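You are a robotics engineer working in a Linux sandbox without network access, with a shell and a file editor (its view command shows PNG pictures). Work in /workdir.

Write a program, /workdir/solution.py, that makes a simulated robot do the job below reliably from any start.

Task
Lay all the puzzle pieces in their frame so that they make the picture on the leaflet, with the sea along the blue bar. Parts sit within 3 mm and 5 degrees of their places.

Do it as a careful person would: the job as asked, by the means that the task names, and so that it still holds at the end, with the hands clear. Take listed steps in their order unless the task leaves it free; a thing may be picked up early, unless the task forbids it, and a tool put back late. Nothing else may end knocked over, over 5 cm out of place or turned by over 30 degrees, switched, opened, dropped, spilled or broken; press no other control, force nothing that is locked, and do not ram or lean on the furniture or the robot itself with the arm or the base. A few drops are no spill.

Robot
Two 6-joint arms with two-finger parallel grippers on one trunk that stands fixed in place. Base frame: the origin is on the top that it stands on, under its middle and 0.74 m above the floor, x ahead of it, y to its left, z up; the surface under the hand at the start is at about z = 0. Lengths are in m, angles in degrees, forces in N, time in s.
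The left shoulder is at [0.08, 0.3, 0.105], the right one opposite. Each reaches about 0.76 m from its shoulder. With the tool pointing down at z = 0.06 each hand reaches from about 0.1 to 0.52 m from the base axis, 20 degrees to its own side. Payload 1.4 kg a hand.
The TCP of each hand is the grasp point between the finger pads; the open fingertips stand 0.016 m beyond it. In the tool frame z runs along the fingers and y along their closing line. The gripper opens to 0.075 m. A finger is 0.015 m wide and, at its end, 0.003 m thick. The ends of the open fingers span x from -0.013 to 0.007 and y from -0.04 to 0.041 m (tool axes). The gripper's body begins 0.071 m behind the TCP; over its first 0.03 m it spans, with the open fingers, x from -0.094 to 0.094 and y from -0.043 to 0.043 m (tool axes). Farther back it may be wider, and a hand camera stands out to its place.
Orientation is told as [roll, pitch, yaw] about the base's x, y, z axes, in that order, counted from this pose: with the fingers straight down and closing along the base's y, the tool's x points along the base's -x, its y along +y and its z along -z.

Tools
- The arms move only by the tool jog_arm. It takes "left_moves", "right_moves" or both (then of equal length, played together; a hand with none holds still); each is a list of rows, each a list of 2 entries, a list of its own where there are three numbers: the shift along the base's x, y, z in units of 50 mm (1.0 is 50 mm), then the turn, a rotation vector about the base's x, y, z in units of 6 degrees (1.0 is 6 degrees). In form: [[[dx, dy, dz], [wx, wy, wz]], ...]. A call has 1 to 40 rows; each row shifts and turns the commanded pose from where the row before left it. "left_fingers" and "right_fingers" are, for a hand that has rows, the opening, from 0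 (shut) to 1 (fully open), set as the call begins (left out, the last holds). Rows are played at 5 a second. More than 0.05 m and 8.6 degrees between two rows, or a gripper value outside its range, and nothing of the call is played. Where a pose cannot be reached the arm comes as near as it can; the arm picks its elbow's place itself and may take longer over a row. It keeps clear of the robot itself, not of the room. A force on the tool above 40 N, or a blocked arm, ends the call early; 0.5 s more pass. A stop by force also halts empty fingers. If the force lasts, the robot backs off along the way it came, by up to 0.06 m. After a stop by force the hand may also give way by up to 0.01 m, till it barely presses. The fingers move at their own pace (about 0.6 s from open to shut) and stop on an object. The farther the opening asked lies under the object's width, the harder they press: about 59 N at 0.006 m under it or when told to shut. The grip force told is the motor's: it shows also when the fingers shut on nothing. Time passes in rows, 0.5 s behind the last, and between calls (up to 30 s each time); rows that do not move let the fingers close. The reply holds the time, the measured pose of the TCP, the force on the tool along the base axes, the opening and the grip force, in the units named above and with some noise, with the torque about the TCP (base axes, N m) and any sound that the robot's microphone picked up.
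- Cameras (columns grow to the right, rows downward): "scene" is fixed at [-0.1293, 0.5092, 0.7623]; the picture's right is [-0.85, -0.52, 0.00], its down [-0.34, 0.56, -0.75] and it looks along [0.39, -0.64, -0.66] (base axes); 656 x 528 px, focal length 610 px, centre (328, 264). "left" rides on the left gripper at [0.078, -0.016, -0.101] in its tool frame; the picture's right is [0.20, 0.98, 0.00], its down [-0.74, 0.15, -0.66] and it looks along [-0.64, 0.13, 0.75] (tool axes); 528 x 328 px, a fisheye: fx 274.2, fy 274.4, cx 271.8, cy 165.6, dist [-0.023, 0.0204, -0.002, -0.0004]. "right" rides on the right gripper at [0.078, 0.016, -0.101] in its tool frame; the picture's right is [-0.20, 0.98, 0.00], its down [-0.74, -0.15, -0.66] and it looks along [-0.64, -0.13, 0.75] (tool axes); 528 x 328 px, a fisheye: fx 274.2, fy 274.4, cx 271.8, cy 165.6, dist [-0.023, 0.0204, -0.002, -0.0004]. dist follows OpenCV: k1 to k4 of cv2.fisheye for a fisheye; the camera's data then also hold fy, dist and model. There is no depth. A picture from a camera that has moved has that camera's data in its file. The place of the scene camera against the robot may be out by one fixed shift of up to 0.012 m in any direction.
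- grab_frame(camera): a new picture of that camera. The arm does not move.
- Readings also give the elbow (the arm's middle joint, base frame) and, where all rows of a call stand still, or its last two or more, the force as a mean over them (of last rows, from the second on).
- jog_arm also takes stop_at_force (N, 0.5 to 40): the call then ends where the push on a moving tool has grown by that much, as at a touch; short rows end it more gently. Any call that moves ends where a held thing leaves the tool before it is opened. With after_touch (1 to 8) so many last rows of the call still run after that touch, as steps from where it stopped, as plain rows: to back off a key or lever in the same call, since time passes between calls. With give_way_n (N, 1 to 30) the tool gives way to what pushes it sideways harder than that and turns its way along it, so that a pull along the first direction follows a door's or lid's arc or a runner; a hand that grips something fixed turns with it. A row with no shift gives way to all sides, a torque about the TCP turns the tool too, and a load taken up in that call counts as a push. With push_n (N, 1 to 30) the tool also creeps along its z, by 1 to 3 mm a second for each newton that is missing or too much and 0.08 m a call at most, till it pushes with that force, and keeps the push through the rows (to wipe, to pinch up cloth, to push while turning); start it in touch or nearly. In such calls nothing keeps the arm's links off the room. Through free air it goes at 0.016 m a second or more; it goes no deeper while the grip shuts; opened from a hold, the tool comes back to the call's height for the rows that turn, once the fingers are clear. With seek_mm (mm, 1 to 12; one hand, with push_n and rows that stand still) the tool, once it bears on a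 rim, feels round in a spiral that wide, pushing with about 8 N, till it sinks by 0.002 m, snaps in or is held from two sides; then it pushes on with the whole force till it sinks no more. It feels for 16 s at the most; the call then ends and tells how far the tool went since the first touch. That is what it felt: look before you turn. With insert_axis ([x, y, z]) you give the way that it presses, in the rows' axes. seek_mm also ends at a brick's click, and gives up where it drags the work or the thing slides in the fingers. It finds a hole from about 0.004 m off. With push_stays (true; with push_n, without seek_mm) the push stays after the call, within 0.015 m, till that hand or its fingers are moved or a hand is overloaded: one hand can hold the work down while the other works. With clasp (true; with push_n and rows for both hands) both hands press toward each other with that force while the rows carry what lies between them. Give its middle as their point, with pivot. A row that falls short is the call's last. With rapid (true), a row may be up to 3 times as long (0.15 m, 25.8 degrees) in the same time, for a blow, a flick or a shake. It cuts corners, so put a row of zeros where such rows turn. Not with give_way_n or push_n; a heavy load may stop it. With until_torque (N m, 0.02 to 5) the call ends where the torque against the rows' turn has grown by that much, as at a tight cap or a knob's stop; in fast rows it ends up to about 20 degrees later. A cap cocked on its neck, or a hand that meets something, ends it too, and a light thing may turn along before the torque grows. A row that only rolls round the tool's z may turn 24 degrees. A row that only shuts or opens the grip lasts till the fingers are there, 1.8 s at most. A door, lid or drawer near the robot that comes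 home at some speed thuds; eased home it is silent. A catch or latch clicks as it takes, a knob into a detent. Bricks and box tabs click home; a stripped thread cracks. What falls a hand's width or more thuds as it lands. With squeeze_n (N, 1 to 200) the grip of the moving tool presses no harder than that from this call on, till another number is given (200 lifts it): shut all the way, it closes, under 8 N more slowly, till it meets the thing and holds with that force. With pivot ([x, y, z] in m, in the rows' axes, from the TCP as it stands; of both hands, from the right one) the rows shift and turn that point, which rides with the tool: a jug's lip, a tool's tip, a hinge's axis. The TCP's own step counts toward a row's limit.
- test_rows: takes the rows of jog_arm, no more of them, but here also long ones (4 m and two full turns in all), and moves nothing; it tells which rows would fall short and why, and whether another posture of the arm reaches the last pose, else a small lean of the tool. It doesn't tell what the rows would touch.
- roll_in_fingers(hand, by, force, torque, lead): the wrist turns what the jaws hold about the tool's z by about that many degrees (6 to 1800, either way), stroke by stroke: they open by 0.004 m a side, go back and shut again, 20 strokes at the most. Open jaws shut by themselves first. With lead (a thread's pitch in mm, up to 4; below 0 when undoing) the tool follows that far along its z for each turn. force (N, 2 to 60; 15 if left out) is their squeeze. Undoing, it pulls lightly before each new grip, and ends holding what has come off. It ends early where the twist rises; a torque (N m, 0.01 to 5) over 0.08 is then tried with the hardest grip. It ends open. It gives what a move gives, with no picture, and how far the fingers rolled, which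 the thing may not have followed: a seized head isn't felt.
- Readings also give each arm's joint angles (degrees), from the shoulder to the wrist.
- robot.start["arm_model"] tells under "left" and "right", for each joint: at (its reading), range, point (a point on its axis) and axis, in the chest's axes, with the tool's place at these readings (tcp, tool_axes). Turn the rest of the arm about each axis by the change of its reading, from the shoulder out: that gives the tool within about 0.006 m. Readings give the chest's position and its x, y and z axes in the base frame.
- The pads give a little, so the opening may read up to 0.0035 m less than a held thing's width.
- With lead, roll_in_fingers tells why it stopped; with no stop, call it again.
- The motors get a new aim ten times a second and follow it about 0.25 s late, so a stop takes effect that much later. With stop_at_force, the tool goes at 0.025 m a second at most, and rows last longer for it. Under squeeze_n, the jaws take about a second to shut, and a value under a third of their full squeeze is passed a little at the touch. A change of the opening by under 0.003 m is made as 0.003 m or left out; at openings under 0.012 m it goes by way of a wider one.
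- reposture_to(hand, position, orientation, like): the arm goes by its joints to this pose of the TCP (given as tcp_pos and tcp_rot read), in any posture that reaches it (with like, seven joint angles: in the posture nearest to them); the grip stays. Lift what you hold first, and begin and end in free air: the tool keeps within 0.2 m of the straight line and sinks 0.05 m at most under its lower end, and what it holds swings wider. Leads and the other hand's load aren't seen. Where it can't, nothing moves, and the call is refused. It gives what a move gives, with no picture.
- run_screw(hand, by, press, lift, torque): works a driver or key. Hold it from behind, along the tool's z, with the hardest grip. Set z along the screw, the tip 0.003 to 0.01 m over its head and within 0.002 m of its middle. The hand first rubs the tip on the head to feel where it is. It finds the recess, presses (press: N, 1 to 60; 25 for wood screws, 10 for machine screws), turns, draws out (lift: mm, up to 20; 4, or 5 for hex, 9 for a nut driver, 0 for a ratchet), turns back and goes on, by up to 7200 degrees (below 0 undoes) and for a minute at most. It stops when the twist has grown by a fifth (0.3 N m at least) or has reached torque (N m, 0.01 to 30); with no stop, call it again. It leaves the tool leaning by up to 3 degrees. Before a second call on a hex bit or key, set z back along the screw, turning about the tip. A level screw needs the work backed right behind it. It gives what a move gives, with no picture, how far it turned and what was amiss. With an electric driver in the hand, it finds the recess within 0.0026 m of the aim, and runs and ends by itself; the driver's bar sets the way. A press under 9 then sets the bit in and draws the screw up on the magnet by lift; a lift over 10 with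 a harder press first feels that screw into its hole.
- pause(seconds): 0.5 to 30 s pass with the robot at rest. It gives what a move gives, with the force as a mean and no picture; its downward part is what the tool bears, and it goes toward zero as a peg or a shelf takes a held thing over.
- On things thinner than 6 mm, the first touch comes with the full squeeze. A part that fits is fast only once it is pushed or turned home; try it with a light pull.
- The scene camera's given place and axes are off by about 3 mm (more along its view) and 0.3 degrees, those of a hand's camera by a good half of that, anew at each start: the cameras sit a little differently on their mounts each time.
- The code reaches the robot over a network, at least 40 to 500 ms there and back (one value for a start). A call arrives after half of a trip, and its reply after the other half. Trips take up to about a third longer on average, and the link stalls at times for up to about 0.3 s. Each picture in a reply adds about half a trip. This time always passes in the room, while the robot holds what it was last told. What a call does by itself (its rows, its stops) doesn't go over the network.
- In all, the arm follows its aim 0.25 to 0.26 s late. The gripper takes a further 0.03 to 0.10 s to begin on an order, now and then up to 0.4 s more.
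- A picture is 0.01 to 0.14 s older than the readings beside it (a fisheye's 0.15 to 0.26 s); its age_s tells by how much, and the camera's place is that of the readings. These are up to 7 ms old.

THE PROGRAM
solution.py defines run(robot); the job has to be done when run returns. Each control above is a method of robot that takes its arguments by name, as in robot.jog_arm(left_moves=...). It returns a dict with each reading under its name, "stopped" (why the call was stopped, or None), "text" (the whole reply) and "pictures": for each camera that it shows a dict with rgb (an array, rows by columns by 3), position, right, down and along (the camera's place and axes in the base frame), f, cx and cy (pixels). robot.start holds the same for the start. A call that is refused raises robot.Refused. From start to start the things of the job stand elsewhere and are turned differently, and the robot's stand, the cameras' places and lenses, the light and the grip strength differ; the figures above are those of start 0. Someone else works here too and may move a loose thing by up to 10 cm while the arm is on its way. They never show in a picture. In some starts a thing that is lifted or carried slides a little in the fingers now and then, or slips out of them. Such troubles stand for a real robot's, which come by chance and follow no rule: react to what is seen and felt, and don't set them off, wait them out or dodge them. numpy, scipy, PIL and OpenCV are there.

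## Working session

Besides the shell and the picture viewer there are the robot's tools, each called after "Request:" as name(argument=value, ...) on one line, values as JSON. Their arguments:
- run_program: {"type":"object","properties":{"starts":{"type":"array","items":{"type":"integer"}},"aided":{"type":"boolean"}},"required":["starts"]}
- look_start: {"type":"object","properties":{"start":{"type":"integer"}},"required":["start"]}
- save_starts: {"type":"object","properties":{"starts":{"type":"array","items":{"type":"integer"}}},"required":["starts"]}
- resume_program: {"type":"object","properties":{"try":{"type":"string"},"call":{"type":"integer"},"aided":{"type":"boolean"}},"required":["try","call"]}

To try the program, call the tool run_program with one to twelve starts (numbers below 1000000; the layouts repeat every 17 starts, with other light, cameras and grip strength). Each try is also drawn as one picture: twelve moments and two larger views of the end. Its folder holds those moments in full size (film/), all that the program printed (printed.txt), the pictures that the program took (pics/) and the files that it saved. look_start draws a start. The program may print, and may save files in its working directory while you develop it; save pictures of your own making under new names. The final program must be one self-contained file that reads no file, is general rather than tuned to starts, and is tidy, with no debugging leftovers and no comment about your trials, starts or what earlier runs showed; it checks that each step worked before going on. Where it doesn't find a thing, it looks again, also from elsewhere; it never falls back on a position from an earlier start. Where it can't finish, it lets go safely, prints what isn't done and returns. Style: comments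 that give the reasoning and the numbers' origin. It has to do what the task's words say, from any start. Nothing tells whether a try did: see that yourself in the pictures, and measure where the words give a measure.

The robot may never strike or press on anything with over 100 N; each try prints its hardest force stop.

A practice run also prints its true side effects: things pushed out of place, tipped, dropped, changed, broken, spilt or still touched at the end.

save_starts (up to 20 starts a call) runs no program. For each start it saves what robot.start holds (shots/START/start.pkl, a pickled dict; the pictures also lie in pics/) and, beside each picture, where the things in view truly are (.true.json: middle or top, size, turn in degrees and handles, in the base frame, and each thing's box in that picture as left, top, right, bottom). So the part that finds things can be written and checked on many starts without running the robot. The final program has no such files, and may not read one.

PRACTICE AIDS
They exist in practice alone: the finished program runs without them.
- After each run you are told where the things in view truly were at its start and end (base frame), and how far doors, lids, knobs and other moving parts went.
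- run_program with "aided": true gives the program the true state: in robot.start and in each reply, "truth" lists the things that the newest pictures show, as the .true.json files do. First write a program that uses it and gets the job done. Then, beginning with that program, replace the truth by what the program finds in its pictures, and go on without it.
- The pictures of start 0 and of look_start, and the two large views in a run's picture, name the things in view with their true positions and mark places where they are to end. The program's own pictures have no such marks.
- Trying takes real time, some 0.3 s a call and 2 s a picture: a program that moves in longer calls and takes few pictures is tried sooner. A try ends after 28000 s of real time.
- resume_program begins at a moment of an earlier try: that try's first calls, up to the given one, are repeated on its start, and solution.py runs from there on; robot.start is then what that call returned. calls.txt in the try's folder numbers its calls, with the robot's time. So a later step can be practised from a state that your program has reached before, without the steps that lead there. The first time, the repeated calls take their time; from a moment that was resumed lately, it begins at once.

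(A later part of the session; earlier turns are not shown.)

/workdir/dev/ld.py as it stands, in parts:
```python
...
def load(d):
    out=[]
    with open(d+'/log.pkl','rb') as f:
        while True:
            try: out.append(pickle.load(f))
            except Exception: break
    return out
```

```bash
cd /workdir; ls; ls dev runs; cat dev/kin.py; cat dev/cam.py; cat dev/rec.py; cat dev/ld.py
```

```text
dev
pics
runs
shots
solution.py
start0
dev:
PF.pkl
PF2.pkl
V.pkl
V4.pkl
V5.pkl
a.png
b.png
cal.py
cam.py
fing.py
fit0.py
fit1.py
fit2.py
fit3.py
k1.py
kin.py
ld.py
mkV.py
mosaic.pkl
r1.py
r2.py
r3.py
r4.py
rec.py
sheet0.png
sheet1.png
sheet2.png
tiles.pkl

runs:
002_start0
003_start10
004_start4
005_start4
import numpy as np
from scipy.spatial.transform import Rotation as Rot
DOWN=np.diag([-1.,1,-1])
def rot(ax,d): return Rot.from_euler(ax,d,degrees=True).as_matrix()
def fk(side,q):
    a,b,c,d,e,g=q; y=300 if side=='left' else -300
    w=np.array([20,0,105.])+rot('y',b)@[0,0,264]+rot('y',b+c)@[245,0,60]+rot('y',b+c+d)@[0,0,-74]
    R=rot('z',a)@rot('YXZ',[b+c+d,e,g])@DOWN
    return np.array([60,y,0])+rot('z',a)@w+R@[44,0,166.3],R
def ik(side,p,R):
    y=300 if side=='left' else -300
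    w=np.array(p)-R@[44,0,166.3]-[60,y,105]
    a=np.degrees(np.arctan2(w[1],w[0]))
    t,e,g=Rot.from_matrix(rot('z',-a)@R@DOWN).as_euler('YXZ',degrees=True)
    r=np.hypot(w[0],w[1])-20+74*np.sin(np.radians(t)); z=w[2]+74*np.cos(np.radians(t))
    D=np.hypot(r,z);L=np.hypot(245,60)
    if D>264+L-6: return None
    b=np.arctan2(r,z)-np.arccos((264**2+D*D-L*L)/(2*264*D))
    bc=np.arctan2(r-264*np.sin(b),z-264*np.cos(b))-np.arctan2(245,60)
    b,bc=np.degrees([b,bc])
    q=np.array([a,b,bc-b,t-bc,e,g])
    if q[3]>-3 or abs(g)>116 or abs(a)>140 or q[2]>83: return None
    return q
def joints(side,o):
    q=o[side+'_joint angles'];s=-1 if side=='left' else 1
    return np.array([s*q[0],q[1],q[3]-90,q[4]-90,-s*(q[5]-90),-s*q[6]])
def pose(side,o): return np.array(o[side+'_tcp_pos'])*1000,rot('xyz',o[side+'_tcp_rot'])@DOWN
class A:
    def __init__(s,r,side):
        s.r=r; s.side=side; s.p,s.R=pose(side,r.start); s.q=ik(side,s.p,s.R); s.verbose=True
    def play(s,qs,**k):
        rows=[]
        for q in qs:
            p,R=fk(s.side,q)
            rows.append([list((p-s.p)/50),list(Rot.from_matrix(R@s.R.T).as_rotvec(degrees=True)/6)]); s.p,s.R,s.q=p,R,q
        if 'f' in k: k[s.side+'_fingers']=k.pop('f')
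        o=s.r.jog_arm(**{s.side+'_moves':rows},**k)
        s.r.note('cmd',s.side,s.q)
        if s.verbose: print(s.side[0],o['clock'],'cmd',np.round(s.p,1),'err',np.round(pose(s.side,o)[0]-s.p,1),'dq',np.round(joints(s.side,o)-s.q,2),'F',o[s.side+'_ft_force'],'w',o[s.side+'_gripper_width'],o['stopped'] or '', 'OOR' if 'out of reach' in o['text'] else '')
        if o['stopped'] or 'out of reach' in o['text']:
            print([l for l in o['text'].split('\n') if 'reach' in l])
            s.p,s.R=pose(s.side,o); s.q=joints(s.side,o)
        return o
    def goq(s,q,hold=1,step=35,**k):
        q0=s.q
        for n in range(1,39):
            qs=[q0+(q-q0)*i/n for i in range(n+1)];P=[fk(s.side,x) for x in qs]
            if all(np.linalg.norm(P[i][0]-P[i+1][0])<step and Rot.from_matrix(P[i][1]@P[i+1][1].T).magnitude()<np.radians(8) for i in range(n)): break
        return s.play(qs[1:]+[q]*hold,**k)
    def go(s,p,yaw=0,pitch=0,**k):
        q=ik(s.side,p,rot('ZY',[yaw,pitch])@DOWN)
        if q is None: print('no ik',p,yaw); return None
        return s.goq(q,**k)
    def pic(s): return s.r.grab_frame(camera=s.side)
import numpy as np,cv2
from scipy.spatial.transform import Rotation as Rot
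def T(R=np.eye(3),t=(0,0,0)):
    M=np.eye(4);M[:3,:3]=R;M[:3,3]=t;return M
def flat(x,y,z,yaw): return T(Rot.from_euler('z',yaw,degrees=True).as_matrix(),(x,y,z))
def campose(p):
    R=Rot.from_matrix(np.array([p['right'],p['down'],p['along']]).T).as_matrix()
    return T(R,np.array(p['position'])*1000)
inv=np.linalg.inv
def tf(M,P): return P@M[:3,:3].T+M[:3,3]
def proj(p,C):
    if p.get('model')=='fisheye':
        r=np.hypot(C[...,0],C[...,1])+1e-9;th=np.arctan2(r,C[...,2]);t2=th*th;k=p['dist']
        s=th*(1+t2*(k[0]+t2*(k[1]+t2*(k[2]+t2*k[3]))))/r
    else: s=1/C[...,2]
    return np.stack([p['f']*s*C[...,0]+p['cx'],p.get('fy',p['f'])*s*C[...,1]+p['cy']],-1)
def rect(p,M,hx,hy,res,z=0,interp=cv2.INTER_CUBIC):
    """M: object->camera. picture x right, y up"""
    xs=np.arange(-hx,hx+1e-6,res);ys=-np.arange(-hy,hy+1e-6,res)
    X,Y=np.meshgrid(xs,ys);uv=proj(p,tf(M,np.stack([X,Y,X*0+z],-1))).astype(np.float32)
    return cv2.remap(p['rgb'],uv[...,0],uv[...,1],interp)
import pickle, time, numpy as np
from scipy.spatial.transform import Rotation as Rot
class Rec:
    def __init__(s, robot):
        s.r=robot; s.start=robot.start; s.Refused=robot.Refused
        s.f=open('log.pkl','wb'); pickle.dump(('start',{},robot.start),s.f); s.last=robot.start
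    def note(s,*a):
        pickle.dump(('note',a,None),s.f); s.f.flush()
    def __getattr__(s,n):
        fn=getattr(s.r,n)
        def g(**k):
            o=fn(**k); pickle.dump((n,k,o),s.f); s.f.flush()
            if 'left_tcp_pos' in o: s.last=o
            return o
        return g
import pickle
def load(d):
    out=[]
    with open(d+'/log.pkl','rb') as f:
        while True:
            try: out.append(pickle.load(f))
            except Exception: break
    return out
```

```bash
cd /workdir; cat dev/fit0.py; cat dev/fit3.py; cat dev/fing.py
```

```text
import sys; sys.path.insert(0,'dev')
from cam import *
import pickle
np.set_printoptions(precision=2,suppress=True,linewidth=160)
V=pickle.load(open('dev/V.pkl','rb'));V4=pickle.load(open('dev/V4.pkl','rb'));V5=pickle.load(open('dev/V5.pkl','rb'))
def gmask(vs):
    m=np.percentile(np.array([v['pic']['rgb'].max(2) for v in vs]),85,axis=0)<85
    return cv2.dilate(m.astype(np.uint8),np.ones((13,13)))
MASK={s:gmask([v for v in V if v['side']==s]) for s in('left','right')}
m=np.zeros((328,528),np.uint8);cv2.fillPoly(m,[np.array([[270,115],[200,240],[190,290],[140,295],[140,328],[410,328],[400,250],[355,240]])],1);MASK['shut']=m
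def match(p,M,P,N,D,L,mask):
    uv=proj(p,tf(M,P));tg=proj(p,tf(M,P+np.cross([0,0,1],N)*.1))-uv;tg/=np.linalg.norm(tg,axis=1)[:,None]
    n=np.stack([tg[:,1],-tg[:,0]],1);n*=np.sign(((proj(p,tf(M,P+.1*N))-uv)*n).sum(1))[:,None]
    s=np.arange(-L-1,L+1.01,.5)
    im=p.setdefault('fl',cv2.GaussianBlur(p['rgb'].astype(np.float32),(0,0),.5))
    pr=0
    for k in(-1,0,1):
        g=(uv[:,None]+n[:,None]*s[None,:,None]+k*tg[:,None]).astype(np.float32)
        pr=pr+cv2.remap(im,g[...,0],g[...,1],cv2.INTER_CUBIC,borderMode=cv2.BORDER_REPLICATE)/3
    d=pr[:,:-4]-pr[:,4:];s=s[2:-2];mag=np.linalg.norm(d,axis=2)+1e-6
    cs=(d*D[:,None]).sum(2)/mag/np.linalg.norm(D,axis=1)[:,None]
    pk=np.zeros_like(mag,bool);pk[:,1:-1]=(mag[:,1:-1]>=mag[:,:-2])&(mag[:,1:-1]>mag[:,2:])
    sc=pk*np.clip(cs,0,1)*mag/(mag+15)*np.exp(-.5*(s/L)**2)
    j=np.clip(sc.argmax(1),1,len(s)-2);i=np.arange(len(P))
    a,b,c=mag[i,j-1],mag[i,j],mag[i,j+1];off=s[j]+.25*np.clip((a-c)/(a-2*b+c-1e-9),-1,1)
    q=uv+n*off[:,None];h,w=mask.shape
    ok=(uv[:,0]>4)&(uv[:,0]<w-5)&(uv[:,1]>4)&(uv[:,1]<h-5)
    ok&=mask[np.clip(q[:,1],0,h-1).astype(int),np.clip(q[:,0],0,w-1).astype(int)]==0
    return q,n,sc[i,j]*ok,ok
def ex(x): return T(Rot.from_rotvec(x[3:],degrees=True).as_matrix(),x[:3])
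def fit(p,M0,model,mask,Ls,sig):
    x=np.zeros(6)
    for L in Ls:
        P,N,D,lab=model(inv(M0@ex(x))[:3,3])
        q,n,w0,ok=match(p,M0@ex(x),P,N,D,L,mask);w0=w0*(w0>.25)
        f=lambda x:((proj(p,tf(M0@ex(x),P))-q)*n).sum(1)
        for it in range(4):
            r=f(x);J=np.stack([(f(x+e*1e-3)-r)/1e-3 for e in np.eye(6)],1);sg=max(L/4,.4)
            w=w0/(1+(r/sg)**2)**2/sg**2/3
            x=x-np.linalg.solve(J.T@(J*w[:,None])+np.diag(1/sig**2),J.T@(w*r)+x/sig**2)
    r=f(x)
    return M0@ex(x),dict(x=x,q=q,n=n,w=w,r=r,ok=ok,w0=w0,lab=lab,P=P,frac=((w0>0)&(abs(r)<1)).sum()/max(ok.sum(),1))
def frame_model(g):
    ix,iy,ox,oy,ob,h=g
    def m(cam):
        P=[];N=[];D=[];lab=[]
        for nx,ny,di,do,ln in((1,0,ix,ox,82),(-1,0,ix,ox,82),(0,1,iy,oy,110),(0,-1,iy,ob,110)):
            n=np.array([nx,ny,0.]);t=np.array([-ny,nx,0.]);col=np.array([60,115,200.] if ny<0 else [175,128,78.])
            for s in np.arange(-ln,ln+1,2.):
                face=cam@n<di
                P+=[n*do+t*s,n*di+t*s,n*di+t*s-[0,0,h]];N+=[n,-n,-n]
                D+=[col-([125,130,128] if cam@n<do else col*.4),col*.6 if face else col-[120,95,55],(col*.3-[150,120,75])*(1 if face else -1)];lab+=[0,1,2]
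        return np.array(P),np.array(N),np.array(D),np.array(lab)
    return m
def draw(p,I,k=2):
    im=cv2.resize(p['rgb'][:,:,::-1],None,fx=k,fy=k)
    for q,n,r,w,ok in zip(I['q'],I['n'],I['r'],I['w0'],I['ok']):
        if ok: cv2.circle(im,tuple(((q+n*r+.5)*k).astype(int)),1,(0,255,0) if w>0 and abs(r)<1 else (0,0,255),-1)
    return im
if __name__=='__main__':
    from scipy.optimize import least_squares
    g=np.array([113,85,127,99,102,7.]);F=[v for v in V if v['note'][0]=='frame']
    W=flat(317.5,-200,14,-90);Ms=[inv(campose(v['pic']))@W for v in F]
    for rnd in range(3):
        R=[fit(v['pic'],M,frame_model(g),MASK['right'],(30,20,12,6,3,2) if rnd==0 else (3,2),np.array([10,10,10,3,3,3.])) for v,M in zip(F,Ms)]
        Ms=[r[0] for r in R];print([round(r[1]['frac'],2) for r in R])
        def res(x):
            gg=x[:6].copy();gg[2]=127;P=frame_model(gg)(np.zeros(3))[0];o=[x[6:]*.1]
            for i,(v,(M,I)) in enumerate(zip(F,R)):
                if I['frac']>.5:o.append(((proj(v['pic'],tf(M@ex(x[6+6*i:12+6*i]),P))-I['q'])*I['n']).sum(1)*(I['w0']>0))
            return np.concatenate(o)
        s=least_squares(res,np.r_[g,np.zeros(6*len(F))],loss='cauchy',f_scale=.4,max_nfev=15);g=s.x[:6];print(g,np.median(abs(s.fun[s.fun!=0])))
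        Ms=[M@ex(s.x[6+6*i:12+6*i]) for i,M in enumerate(Ms)]
    from kin import pose,joints
    for v,M in zip(F,Ms):
        E=W@inv(M)@inv(campose(v['pic']));p,_=pose('right',v['o'])
        print(tf(E,p)-p,Rot.from_matrix(E[:3,:3]).as_rotvec(degrees=True),joints('right',v['o']))
    a=[draw(v['pic'],r[1],1) for v,r in zip(F,R)][:12]
    cv2.imwrite('dev/a.png',np.vstack([np.hstack(a[i:i+3]) for i in range(0,12,3)]))
from fit0 import *
from scipy.optimize import least_squares
PF=pickle.load(open('dev/PF.pkl','rb'))
def oval(x,y,a,b): t=np.linspace(0,2*np.pi,12 if a<4 else 48 if a<30 else 180,endpoint=False);return [np.c_[x+a*np.cos(t),y+b*np.sin(t)]]
def poly(*v): return [np.reshape(v,(-1,2))]
def stroke(w,*v):
    v=np.reshape(v,(-1,2));o=[]
    for a,b in zip(v,v[1:]):
        n=(b-a)[::-1]*[1,-1]*w/2/np.linalg.norm(b-a);o.append(np.array([a+n,b+n,b-n,a-n]))
    return o
def wave(y,h,per,cr):
    x=np.arange(-4,230,2.);return [np.r_[np.c_[x,y+h*np.cos(2*np.pi*(x-cr)/per)],[[228,-4],[-4,-4]]]]
def rays(x,y,tip,w): return [np.array([[15,-w],[tip,0],[15,w]])@flat(0,0,0,a)[:2,:2].T+[x,y] for a in range(0,360,30)]
def leaves(x,y,w,a,b,c,d,e): return [np.array([[0,0],[a*w*s,b],[w*s,c],[d*w*s,e]])+[x,y] for s in(1,-1)]
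W=(240,238,235);DG=(50,135,60);LG=(105,175,70);OR=(250,160,45);PK=(250,115,165);DK=(35,45,60)
S=[[rays,[168,112,40,3.8],(250,145,30)],[oval,[168,112,16,16],(245,205,40)],
[oval,[16,142.8,10.5,8.3],W],[oval,[29.2,149.5,12.3,10],W],[oval,[44.5,142.8,11.5,8.3],W],[oval,[30.5,137.5,10,8],W],
[stroke,[1.3,88.3,128,81,117.3,87.3,108.8,73.8,97.3],(80,50,130)],[poly,[83.3,161,98.7,151,88.3,128,69.5,147.8],(135,60,160)],
[stroke,[1.4,123.5,157.5,128,161.5,132.3,157.7,136.7,161.5,141.2,157.7],DK],[stroke,[1.4,197.4,154.3,201.9,158.3,206.2,154.5,210.6,158.3,215.1,154.5],DK],
[wave,[70.3,2.4,32,120],(55,160,200)],[wave,[47,2.7,37.3,140.3],(35,125,195)],[wave,[20,3,44.8,114],(30,90,170)],
[oval,[17,-3,57,53],(238,210,135)],[poly,[72,56.7,129,56.7,119,40,83,40],(220,50,45)],[poly,[76,60,102.3,60,102.3,104.5],W],[poly,[105,60,125.5,60,105,96],(235,200,35)],
[oval,[148,15,11.3,7],OR],[poly,[138,15,128.5,23,128.5,7],OR],[oval,[154,16.5,1.5,1.5],DK],
[oval,[197,37,11.3,7],PK],[poly,[207,37,216.7,44.7,216.7,29.3],PK],[oval,[191.3,38.5,1.5,1.5],DK]]
S+=[[leaves,[24.6,44+11.7*i,26-3.2*i,.7,1.7,15,.35,11.7],LG if i%2 else DG] for i in range(5)]+[[stroke,[2.5,24.6,28,24.6,100.8],(35,115,50)]]
J={(1,0):[5,1.1,1.1],(2,1):[-5,1,1],(3,2):[-5,1,1],(4,5):[-5,1,1],(5,6):[-2,1,1],(6,7):[-5,1,1],(9,8):[2.5,1.1,1.1],(10,9):[-2.5,1.1,1.1],(11,10):[2.5,1,1],
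(0,4):[5,1.1,1.1],(5,1):[-5,1,1],(2,6):[-5,1,1],(7,3):[5,1,1],(4,8):[-5,1,1],(9,5):[-2.5,1,1],(6,10):[-5,1.1,1.1],(11,7):[5,1,1]}
G=np.r_[[.5,5.5,3.9,2.4,6,6.2,5.5,9.4,2.4,11.8,16],np.ravel(list(J.values()))]
cen=lambda k:np.array([(k%4+.5)*56,(k//4+.5)*56] if k<12 else [168,112.])
def outline(k,G):
    if k==12: t=np.arange(32)*np.pi/16;return np.c_[np.cos(t),np.sin(t)]*G[10]
    JJ=dict(zip(J,G[11:].reshape(-1,3)));h=np.r_[G[1],0,G[2:10]].reshape(-1,2);tab=np.r_[h*[-1,1],h[::-1]];o=[]
    for n,st in(((0,-1),-4),((1,0),1),((0,1),4),((-1,0),-1)):
        n=np.array(n);t=np.array([-n[1],n[0]]);c=28.*(n-t)
        if np.allclose(c+cen(k),cen(12)): o+=[c+G[10]*(-n*np.cos(a)+t*np.sin(a)) for a in np.linspace(0,np.pi/2,9)]
        else:o.append(c)
        for key,s in(((k,k+st),1),((k+st,k),-1)):
            if key in JJ: off,a,b=JJ[key];o+=[n*(28+s*u*b)+t*v*a+abs(t)*off for v,u in tab]
    return np.array(o)
def plan(v):
    I=[];F=[]
    for i,l in enumerate(np.linalg.norm(np.roll(v,-1,0)-v,axis=1)):
        n=max(1,int(l/1.3)-1);I+=[i]*n;F+=list((np.arange(n)+1)/(n+1))
    return np.array(I),np.array(F)
def samp(v,pl):
    I,F=pl;d=(np.roll(v,-1,0)-v)[I];n=d[:,::-1]*[1,-1]/np.linalg.norm(d,axis=1)[:,None];return v[I]+d*F[:,None],n
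def paint(s=8):
    y=(np.arange(176*s)/s-4)[:,None,None];im=(np.array([205,228,240])+(y-70)/98*np.array([-95,-38,-10])+np.zeros((1,232*s,1))).clip(0,255).astype(np.uint8)
    for f,a,c in S:
        for v in f(*a): cv2.fillPoly(im,[np.round((v+4)*s*16).astype(np.int32)],c,shift=4)
    return im
z3=lambda a:np.c_[a,np.zeros(len(a))]
Ms=[M for k,v,M in PF]
for rnd in range(7):
    im=paint();col=lambda P:im[np.clip((P[:,1]+4)*8+.5,0,1407).astype(int),np.clip((P[:,0]+4)*8+.5,0,1855).astype(int)].astype(float)
    PL=[[plan(v) for v in f(*a)] for f,a,c in S]
    pts=lambda i,a:[np.concatenate(x) for x in zip(*[samp(v,pl) for v,pl in zip(S[i][0](*a),PL[i])])]
    OP=[plan(outline(k,G)) for k in range(13)]
    def opts(k,G): p,n=samp(outline(k,G),OP[k]);return p-n*G[0],n
    obs={};fr=[]
    for j,(k,v,_) in enumerate(PF):
        P,N=opts(k,G);D=col(P-N+cen(k))-60;lab=[(-1-k,i) for i in range(len(P))];ol=outline(k,G).astype(np.float32)
        for i in range(len(S)):
            p,n=pts(i,S[i][1]);d=col(p-.5*n)-col(p+.5*n);p=p-cen(k)
            m=[a for a in np.where((abs(p).max(1)<42)&(np.linalg.norm(d,axis=1)>25))[0] if cv2.pointPolygonTest(ol,tuple(p[a]),True)>2]
            P=np.r_[P,p[m]];N=np.r_[N,n[m]];D=np.r_[D,d[m]];lab+=[(i,a) for a in m]
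        cam=inv(Ms[j])[:3,3];e=-cam[:2]*18/(cam[2]-18);t=np.clip(P@e/(e@e),0,1);m=np.linalg.norm(P-t[:,None]*e,axis=1)>9
        P,N,D,lab=z3(P[m]),z3(N[m]),D[m],np.array(lab)[m]
        M,I=fit(v['pic'],Ms[j],lambda c:(P,N,D,lab),MASK[v['side']],(3,2) if rnd else (3,3),np.array([10,10,5,2,2,3.]));Ms[j]=M;fr.append((I['frac'],np.median(abs(I['r'][I['w0']>0]))))
        sc=((proj(v['pic'],tf(M,P+.1*N))-proj(v['pic'],tf(M,P)))*I['n']).sum(1)*10
        Q=P-N*(I['r']/sc)[:,None]
        for (i,a),q,w in zip(lab,Q,I['w0']):
            if w>.4: obs.setdefault(i,[]).append((a,*(q[:2]+cen(k)*(i>=0))))
    print(np.mean(fr,0),np.min(fr,0))
    obs={i:np.array(o) for i,o in obs.items()}
    def dist(pn,o): a=o[:,0].astype(int);return ((pn[0][a]-o[:,1:])*pn[1][a]).sum(1)
    for i in obs:
        if i>=0: a0=np.array(S[i][1],float);S[i][1]=a0+least_squares(lambda a:np.r_[dist(pts(i,a0+a),obs[i]),a*.15],a0*0,bounds=(-.8,.8),loss='soft_l1',f_scale=.15).x
    G=G+least_squares(lambda g:np.concatenate([dist(opts(k,G+g),obs[-1-k]) for k in range(13)]+[g*.2]),G*0,loss='soft_l1',f_scale=.15).x
for f,a,c in S: print(f.__name__,np.array(a))
print(G[:11]);print({k:np.round(g,2).tolist() for k,g in zip(J,G[11:].reshape(-1,3))})
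pickle.dump([(k,v,M) for (k,v,_),M in zip(PF,Ms)],open('dev/PF2.pkl','wb'))
from fit0 import *
from kin import pose,joints,ik,fk
from scipy.optimize import least_squares
S=[pickle.load(open(f'shots/{i}/start.pkl','rb')) for i in range(17)]
MT={}
for side in('left','right'):
    Ms=[inv(T(*pose(side,s)[::-1]))@campose(s['pictures'][side]) for s in S]+[inv(T(*pose(side,v['o'])[::-1]))@campose(v['pic']) for v in V if v['side']==side]
    MT[side]=np.mean(Ms,0);print(np.round(MT[side][:3],4).tolist(),np.std(Ms,0)[:3,3],np.mean(Ms[17:],0)[:3,3])
px={('left',-1):[(333,575),(409,112),(411,70),(397,63),(325,150),(72,370),(45,425)],('left',1):[(796,540),(831,190),(848,145),(864,143),(935,258),(1092,462),(1122,558)],
('right',-1):[(467,1230),(433,895),(416,852),(400,851),(335,955),(185,1150),(148,1252)],('right',1):[(928,1275),(850,820),(846,775),(860,769),(935,858),(1180,1065),(1206,1122)]}
p=S[0]['pictures']['left']
def res(x):
    X=x.reshape(-1,3)
    return np.concatenate([(proj(p,tf(inv(MT[s]),(X+[0,37.5,0])*[1,g,1]))-(np.array(u)-[0,714*(s=='right')])/3-[60,90]).ravel() for (s,g),u in px.items()])
X=least_squares(res,np.zeros(21)).x.reshape(-1,3);print(X)
views=[(s['pictures'][side],side,s[side+'_gripper_width']*1000,2*i+j) for i,s in enumerate(S) for j,side in enumerate(('left','right'))]
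views+=[(v['pic'],'right',v['o']['right_gripper_width']*1000,9) for v in V4[:3]]*2
I=np.concatenate([[i]*n for i,n in enumerate((25,5,2,10,20,4))]);F=np.concatenate([(np.arange(n)+1)/(n+1) for n in(25,5,2,10,20,4)])
def pix(X,side,w,m,dF=0):
    P=X[I]+(X[I+1]-X[I])*(F+dF)[:,None]+[0,w/2,0]
    return proj(p,tf(inv(T(t=m[:3])@MT[side]@ex(np.r_[0,0,0,m[3:]])),np.r_[P,P*[1,-1,1]]))
m=np.zeros((34,6))
for L in(14,10,6,3,2):
    obs=[]
    for pic,side,w,k in views:
        uv=pix(X,side,w,m[k]);t=pix(X,side,w,m[k],.01)-uv;t/=np.linalg.norm(t,axis=1)[:,None];n=t[:,::-1]*[1,-1]*np.repeat([1,-1],len(I))[:,None]
        s=np.arange(-L-1,L+1.01,.25);g=(uv[:,None]+n[:,None]*s[:,None]).astype(np.float32)
        pr=cv2.remap(cv2.GaussianBlur(pic['rgb'].mean(2).astype(np.float32),(0,0),.7),g[...,0],g[...,1],cv2.INTER_CUBIC)
        d=(pr[:,8:]-pr[:,:-8])*(pr[:,:-8]<110);obs.append((uv+n*s[4:-4][d.argmax(1)][:,None],n,d.max(1)>18))
    from scipy.sparse import lil_matrix
    def res(x):
        mm=x[21:].reshape(-1,6)
        return np.concatenate([((pix(x[:21].reshape(-1,3),side,w,mm[k])-q)*n).sum(1)*ok for (pic,side,w,k),(q,n,ok) in zip(views,obs)]+[(mm/[1.6,1.6,1.6,.17,.17,.17]).ravel()*.5,(x[:21]-X.ravel())*.1])
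    sp=lil_matrix((len(views)*2*len(I)+204+21,225));sp[:,:21]=1
    for j,v in enumerate(views): sp[j*2*len(I):(j+1)*2*len(I),21+6*v[3]:27+6*v[3]]=1
    for j in range(204): sp[len(views)*2*len(I)+j,21+j]=1
    r=least_squares(res,np.r_[X.ravel(),m.ravel()],jac_sparsity=sp,loss='cauchy',f_scale=L/4,max_nfev=25,x_scale='jac');X=r.x[:21].reshape(-1,3);m=r.x[21:].reshape(-1,6)
    print(L,np.median(abs(r.fun[r.fun!=0])))
print(X);print(m.mean(0),m.std(0),abs(m).max(0),m[::2].mean(0),m[1::2].mean(0),m[[20,21,9]])
```

View /workdir/start0/pics/000_scene.png

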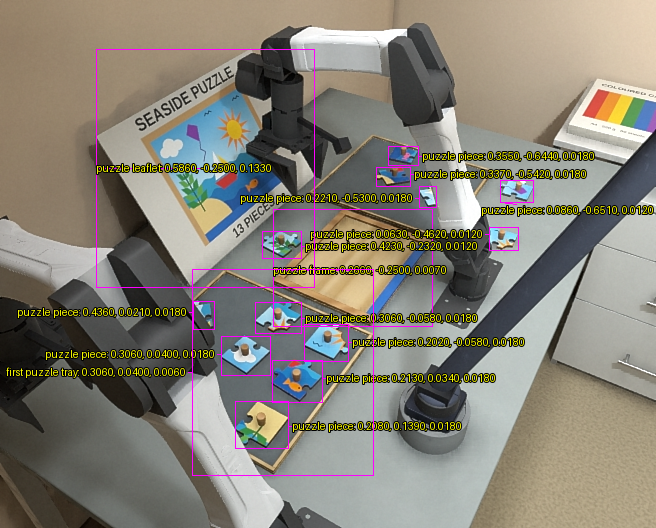

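```bash
cd /workdir; cat > dev/lay.py <<'E'
import json,glob,numpy as np,cv2,pickle
tiles=[]
for s in range(17):
    seen={}
    for c in('scene','left','right'):
        for t in json.load(open(f'shots/{s}/pics/000_{c}.true.json')) if isinstance(json.load(open(f'shots/{s}/pics/000_{c}.true.json')),list) else json.load(open(f'shots/{s}/pics/000_{c}.true.json'))['things']:
            if s==0 and not seen: print(t)
            seen[json.dumps({k:v for k,v in t.items() if k!='box'})]=t
    if s==0: print([t for t in seen.values() if 'piece' in str(t)][0])
E
python dev/lay.py; python - <<'E'
import pickle,cv2,numpy as np
V=pickle.load(open('/workdir/dev/V.pkl','rb'))
print(V[20].keys(),V[20]['note'])
a=[V[i]['pic']['rgb'][:,:,::-1] for i in (0,5,20,30,40,50)]
cv2.imwrite('/workdir/dev/a.png',np.vstack([np.hstack(a[i:i+3]) for i in (0,3)]))
E
```

```text
{'name': 'puzzle frame', 'centre': [0.266, -0.25, 0.007], 'size': [0.254, 0.201, 0.014], 'yaw': -90.0, 'tilt': 0, 'foot_top_z': [0.0, 0.014], 'box': [273, 209, 432, 326]}
{'name': 'puzzle piece', 'centre': [0.208, 0.139, 0.018], 'size': [0.055, 0.068, 0.024], 'yaw': -1.0, 'tilt': 0, 'foot_top_z': [0.006, 0.03]}
dict_keys(['note', 'side', 'pic', 'o', 'cmd']) ('piece', 2, {'name': 'puzzle piece', 'centre': [0.27, 0.092, 0.018], 'size': [0.067, 0.067, 0.024], 'yaw': 173.0, 'tilt': 0, 'foot_top_z': [0.006, 0.03]})
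```

View /workdir/dev/a.png

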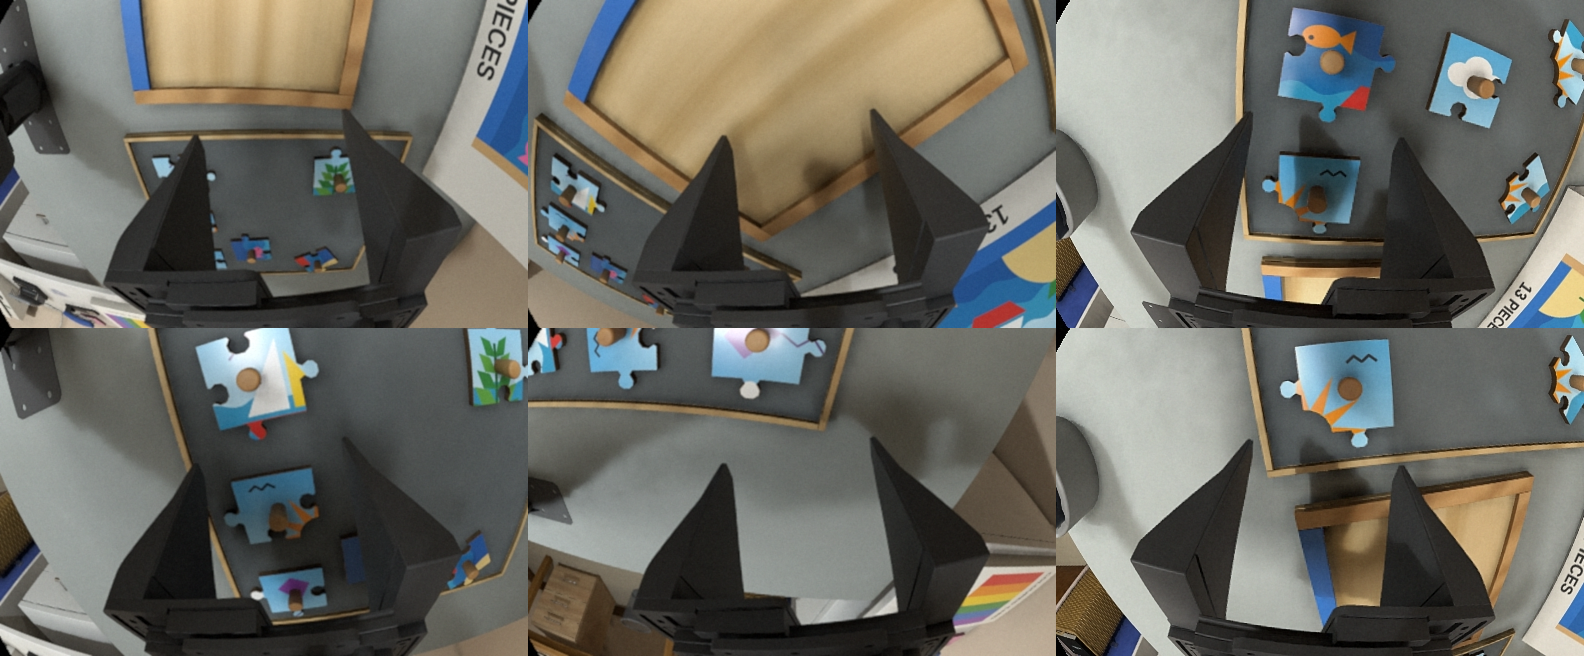

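```bash
cd /workdir; cat > dev/lay.py <<'E'
import json,glob,numpy as np,cv2,pickle
def truth(s):
    seen={}
    for c in('scene','left','right'):
        j=json.load(open(f'shots/{s}/pics/000_{c}.true.json'))
        for t in (j if isinstance(j,list) else j['things']): seen[(t['name'],tuple(t['centre']))]=t
    return list(seen.values())
if __name__=='__main__':
    tiles=[]
    for s in range(17):
        im=np.full((215,480,3),255,np.uint8);P=lambda x,y:(int(240-y*300),int(200-x*300))
        for y in(.3,-.3):
            cv2.circle(im,P(.06,y),int(.5*300),(200,200,200));cv2.circle(im,P(.06,y),12,(0,0,0))
        cv2.circle(im,P(0,0),16,(0,0,0));n=0
        for t in truth(s):
            x,y,z=t['centre']
            if 'piece' in t['name']: cv2.circle(im,P(x,y),9,(0,0,255),-1);n+=1
            elif 'size' in t and 'yaw' in t:
                b=cv2.boxPoints(((x,y),t['size'][:2],t['yaw']));cv2.polylines(im,[np.array([P(*q) for q in b])],True,(255,0,0) if 'frame' in t['name'] else (0,150,0))
        cv2.putText(im,f'{s} n={n}',(5,15),0,.5,(0,0,0));tiles.append(im)
    tiles.append(tiles[0]*0)
    cv2.imwrite('dev/a.png',np.vstack([np.hstack(tiles[i:i+3]) for i in range(0,18,3)]))
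    print(set(t['name'] for s in range(17) for t in truth(s)))
E
python dev/lay.py
```

```text
{'puzzle frame', 'second puzzle tray', 'puzzle leaflet', 'first puzzle tray', 'puzzle piece', 'round sun piece'}
```

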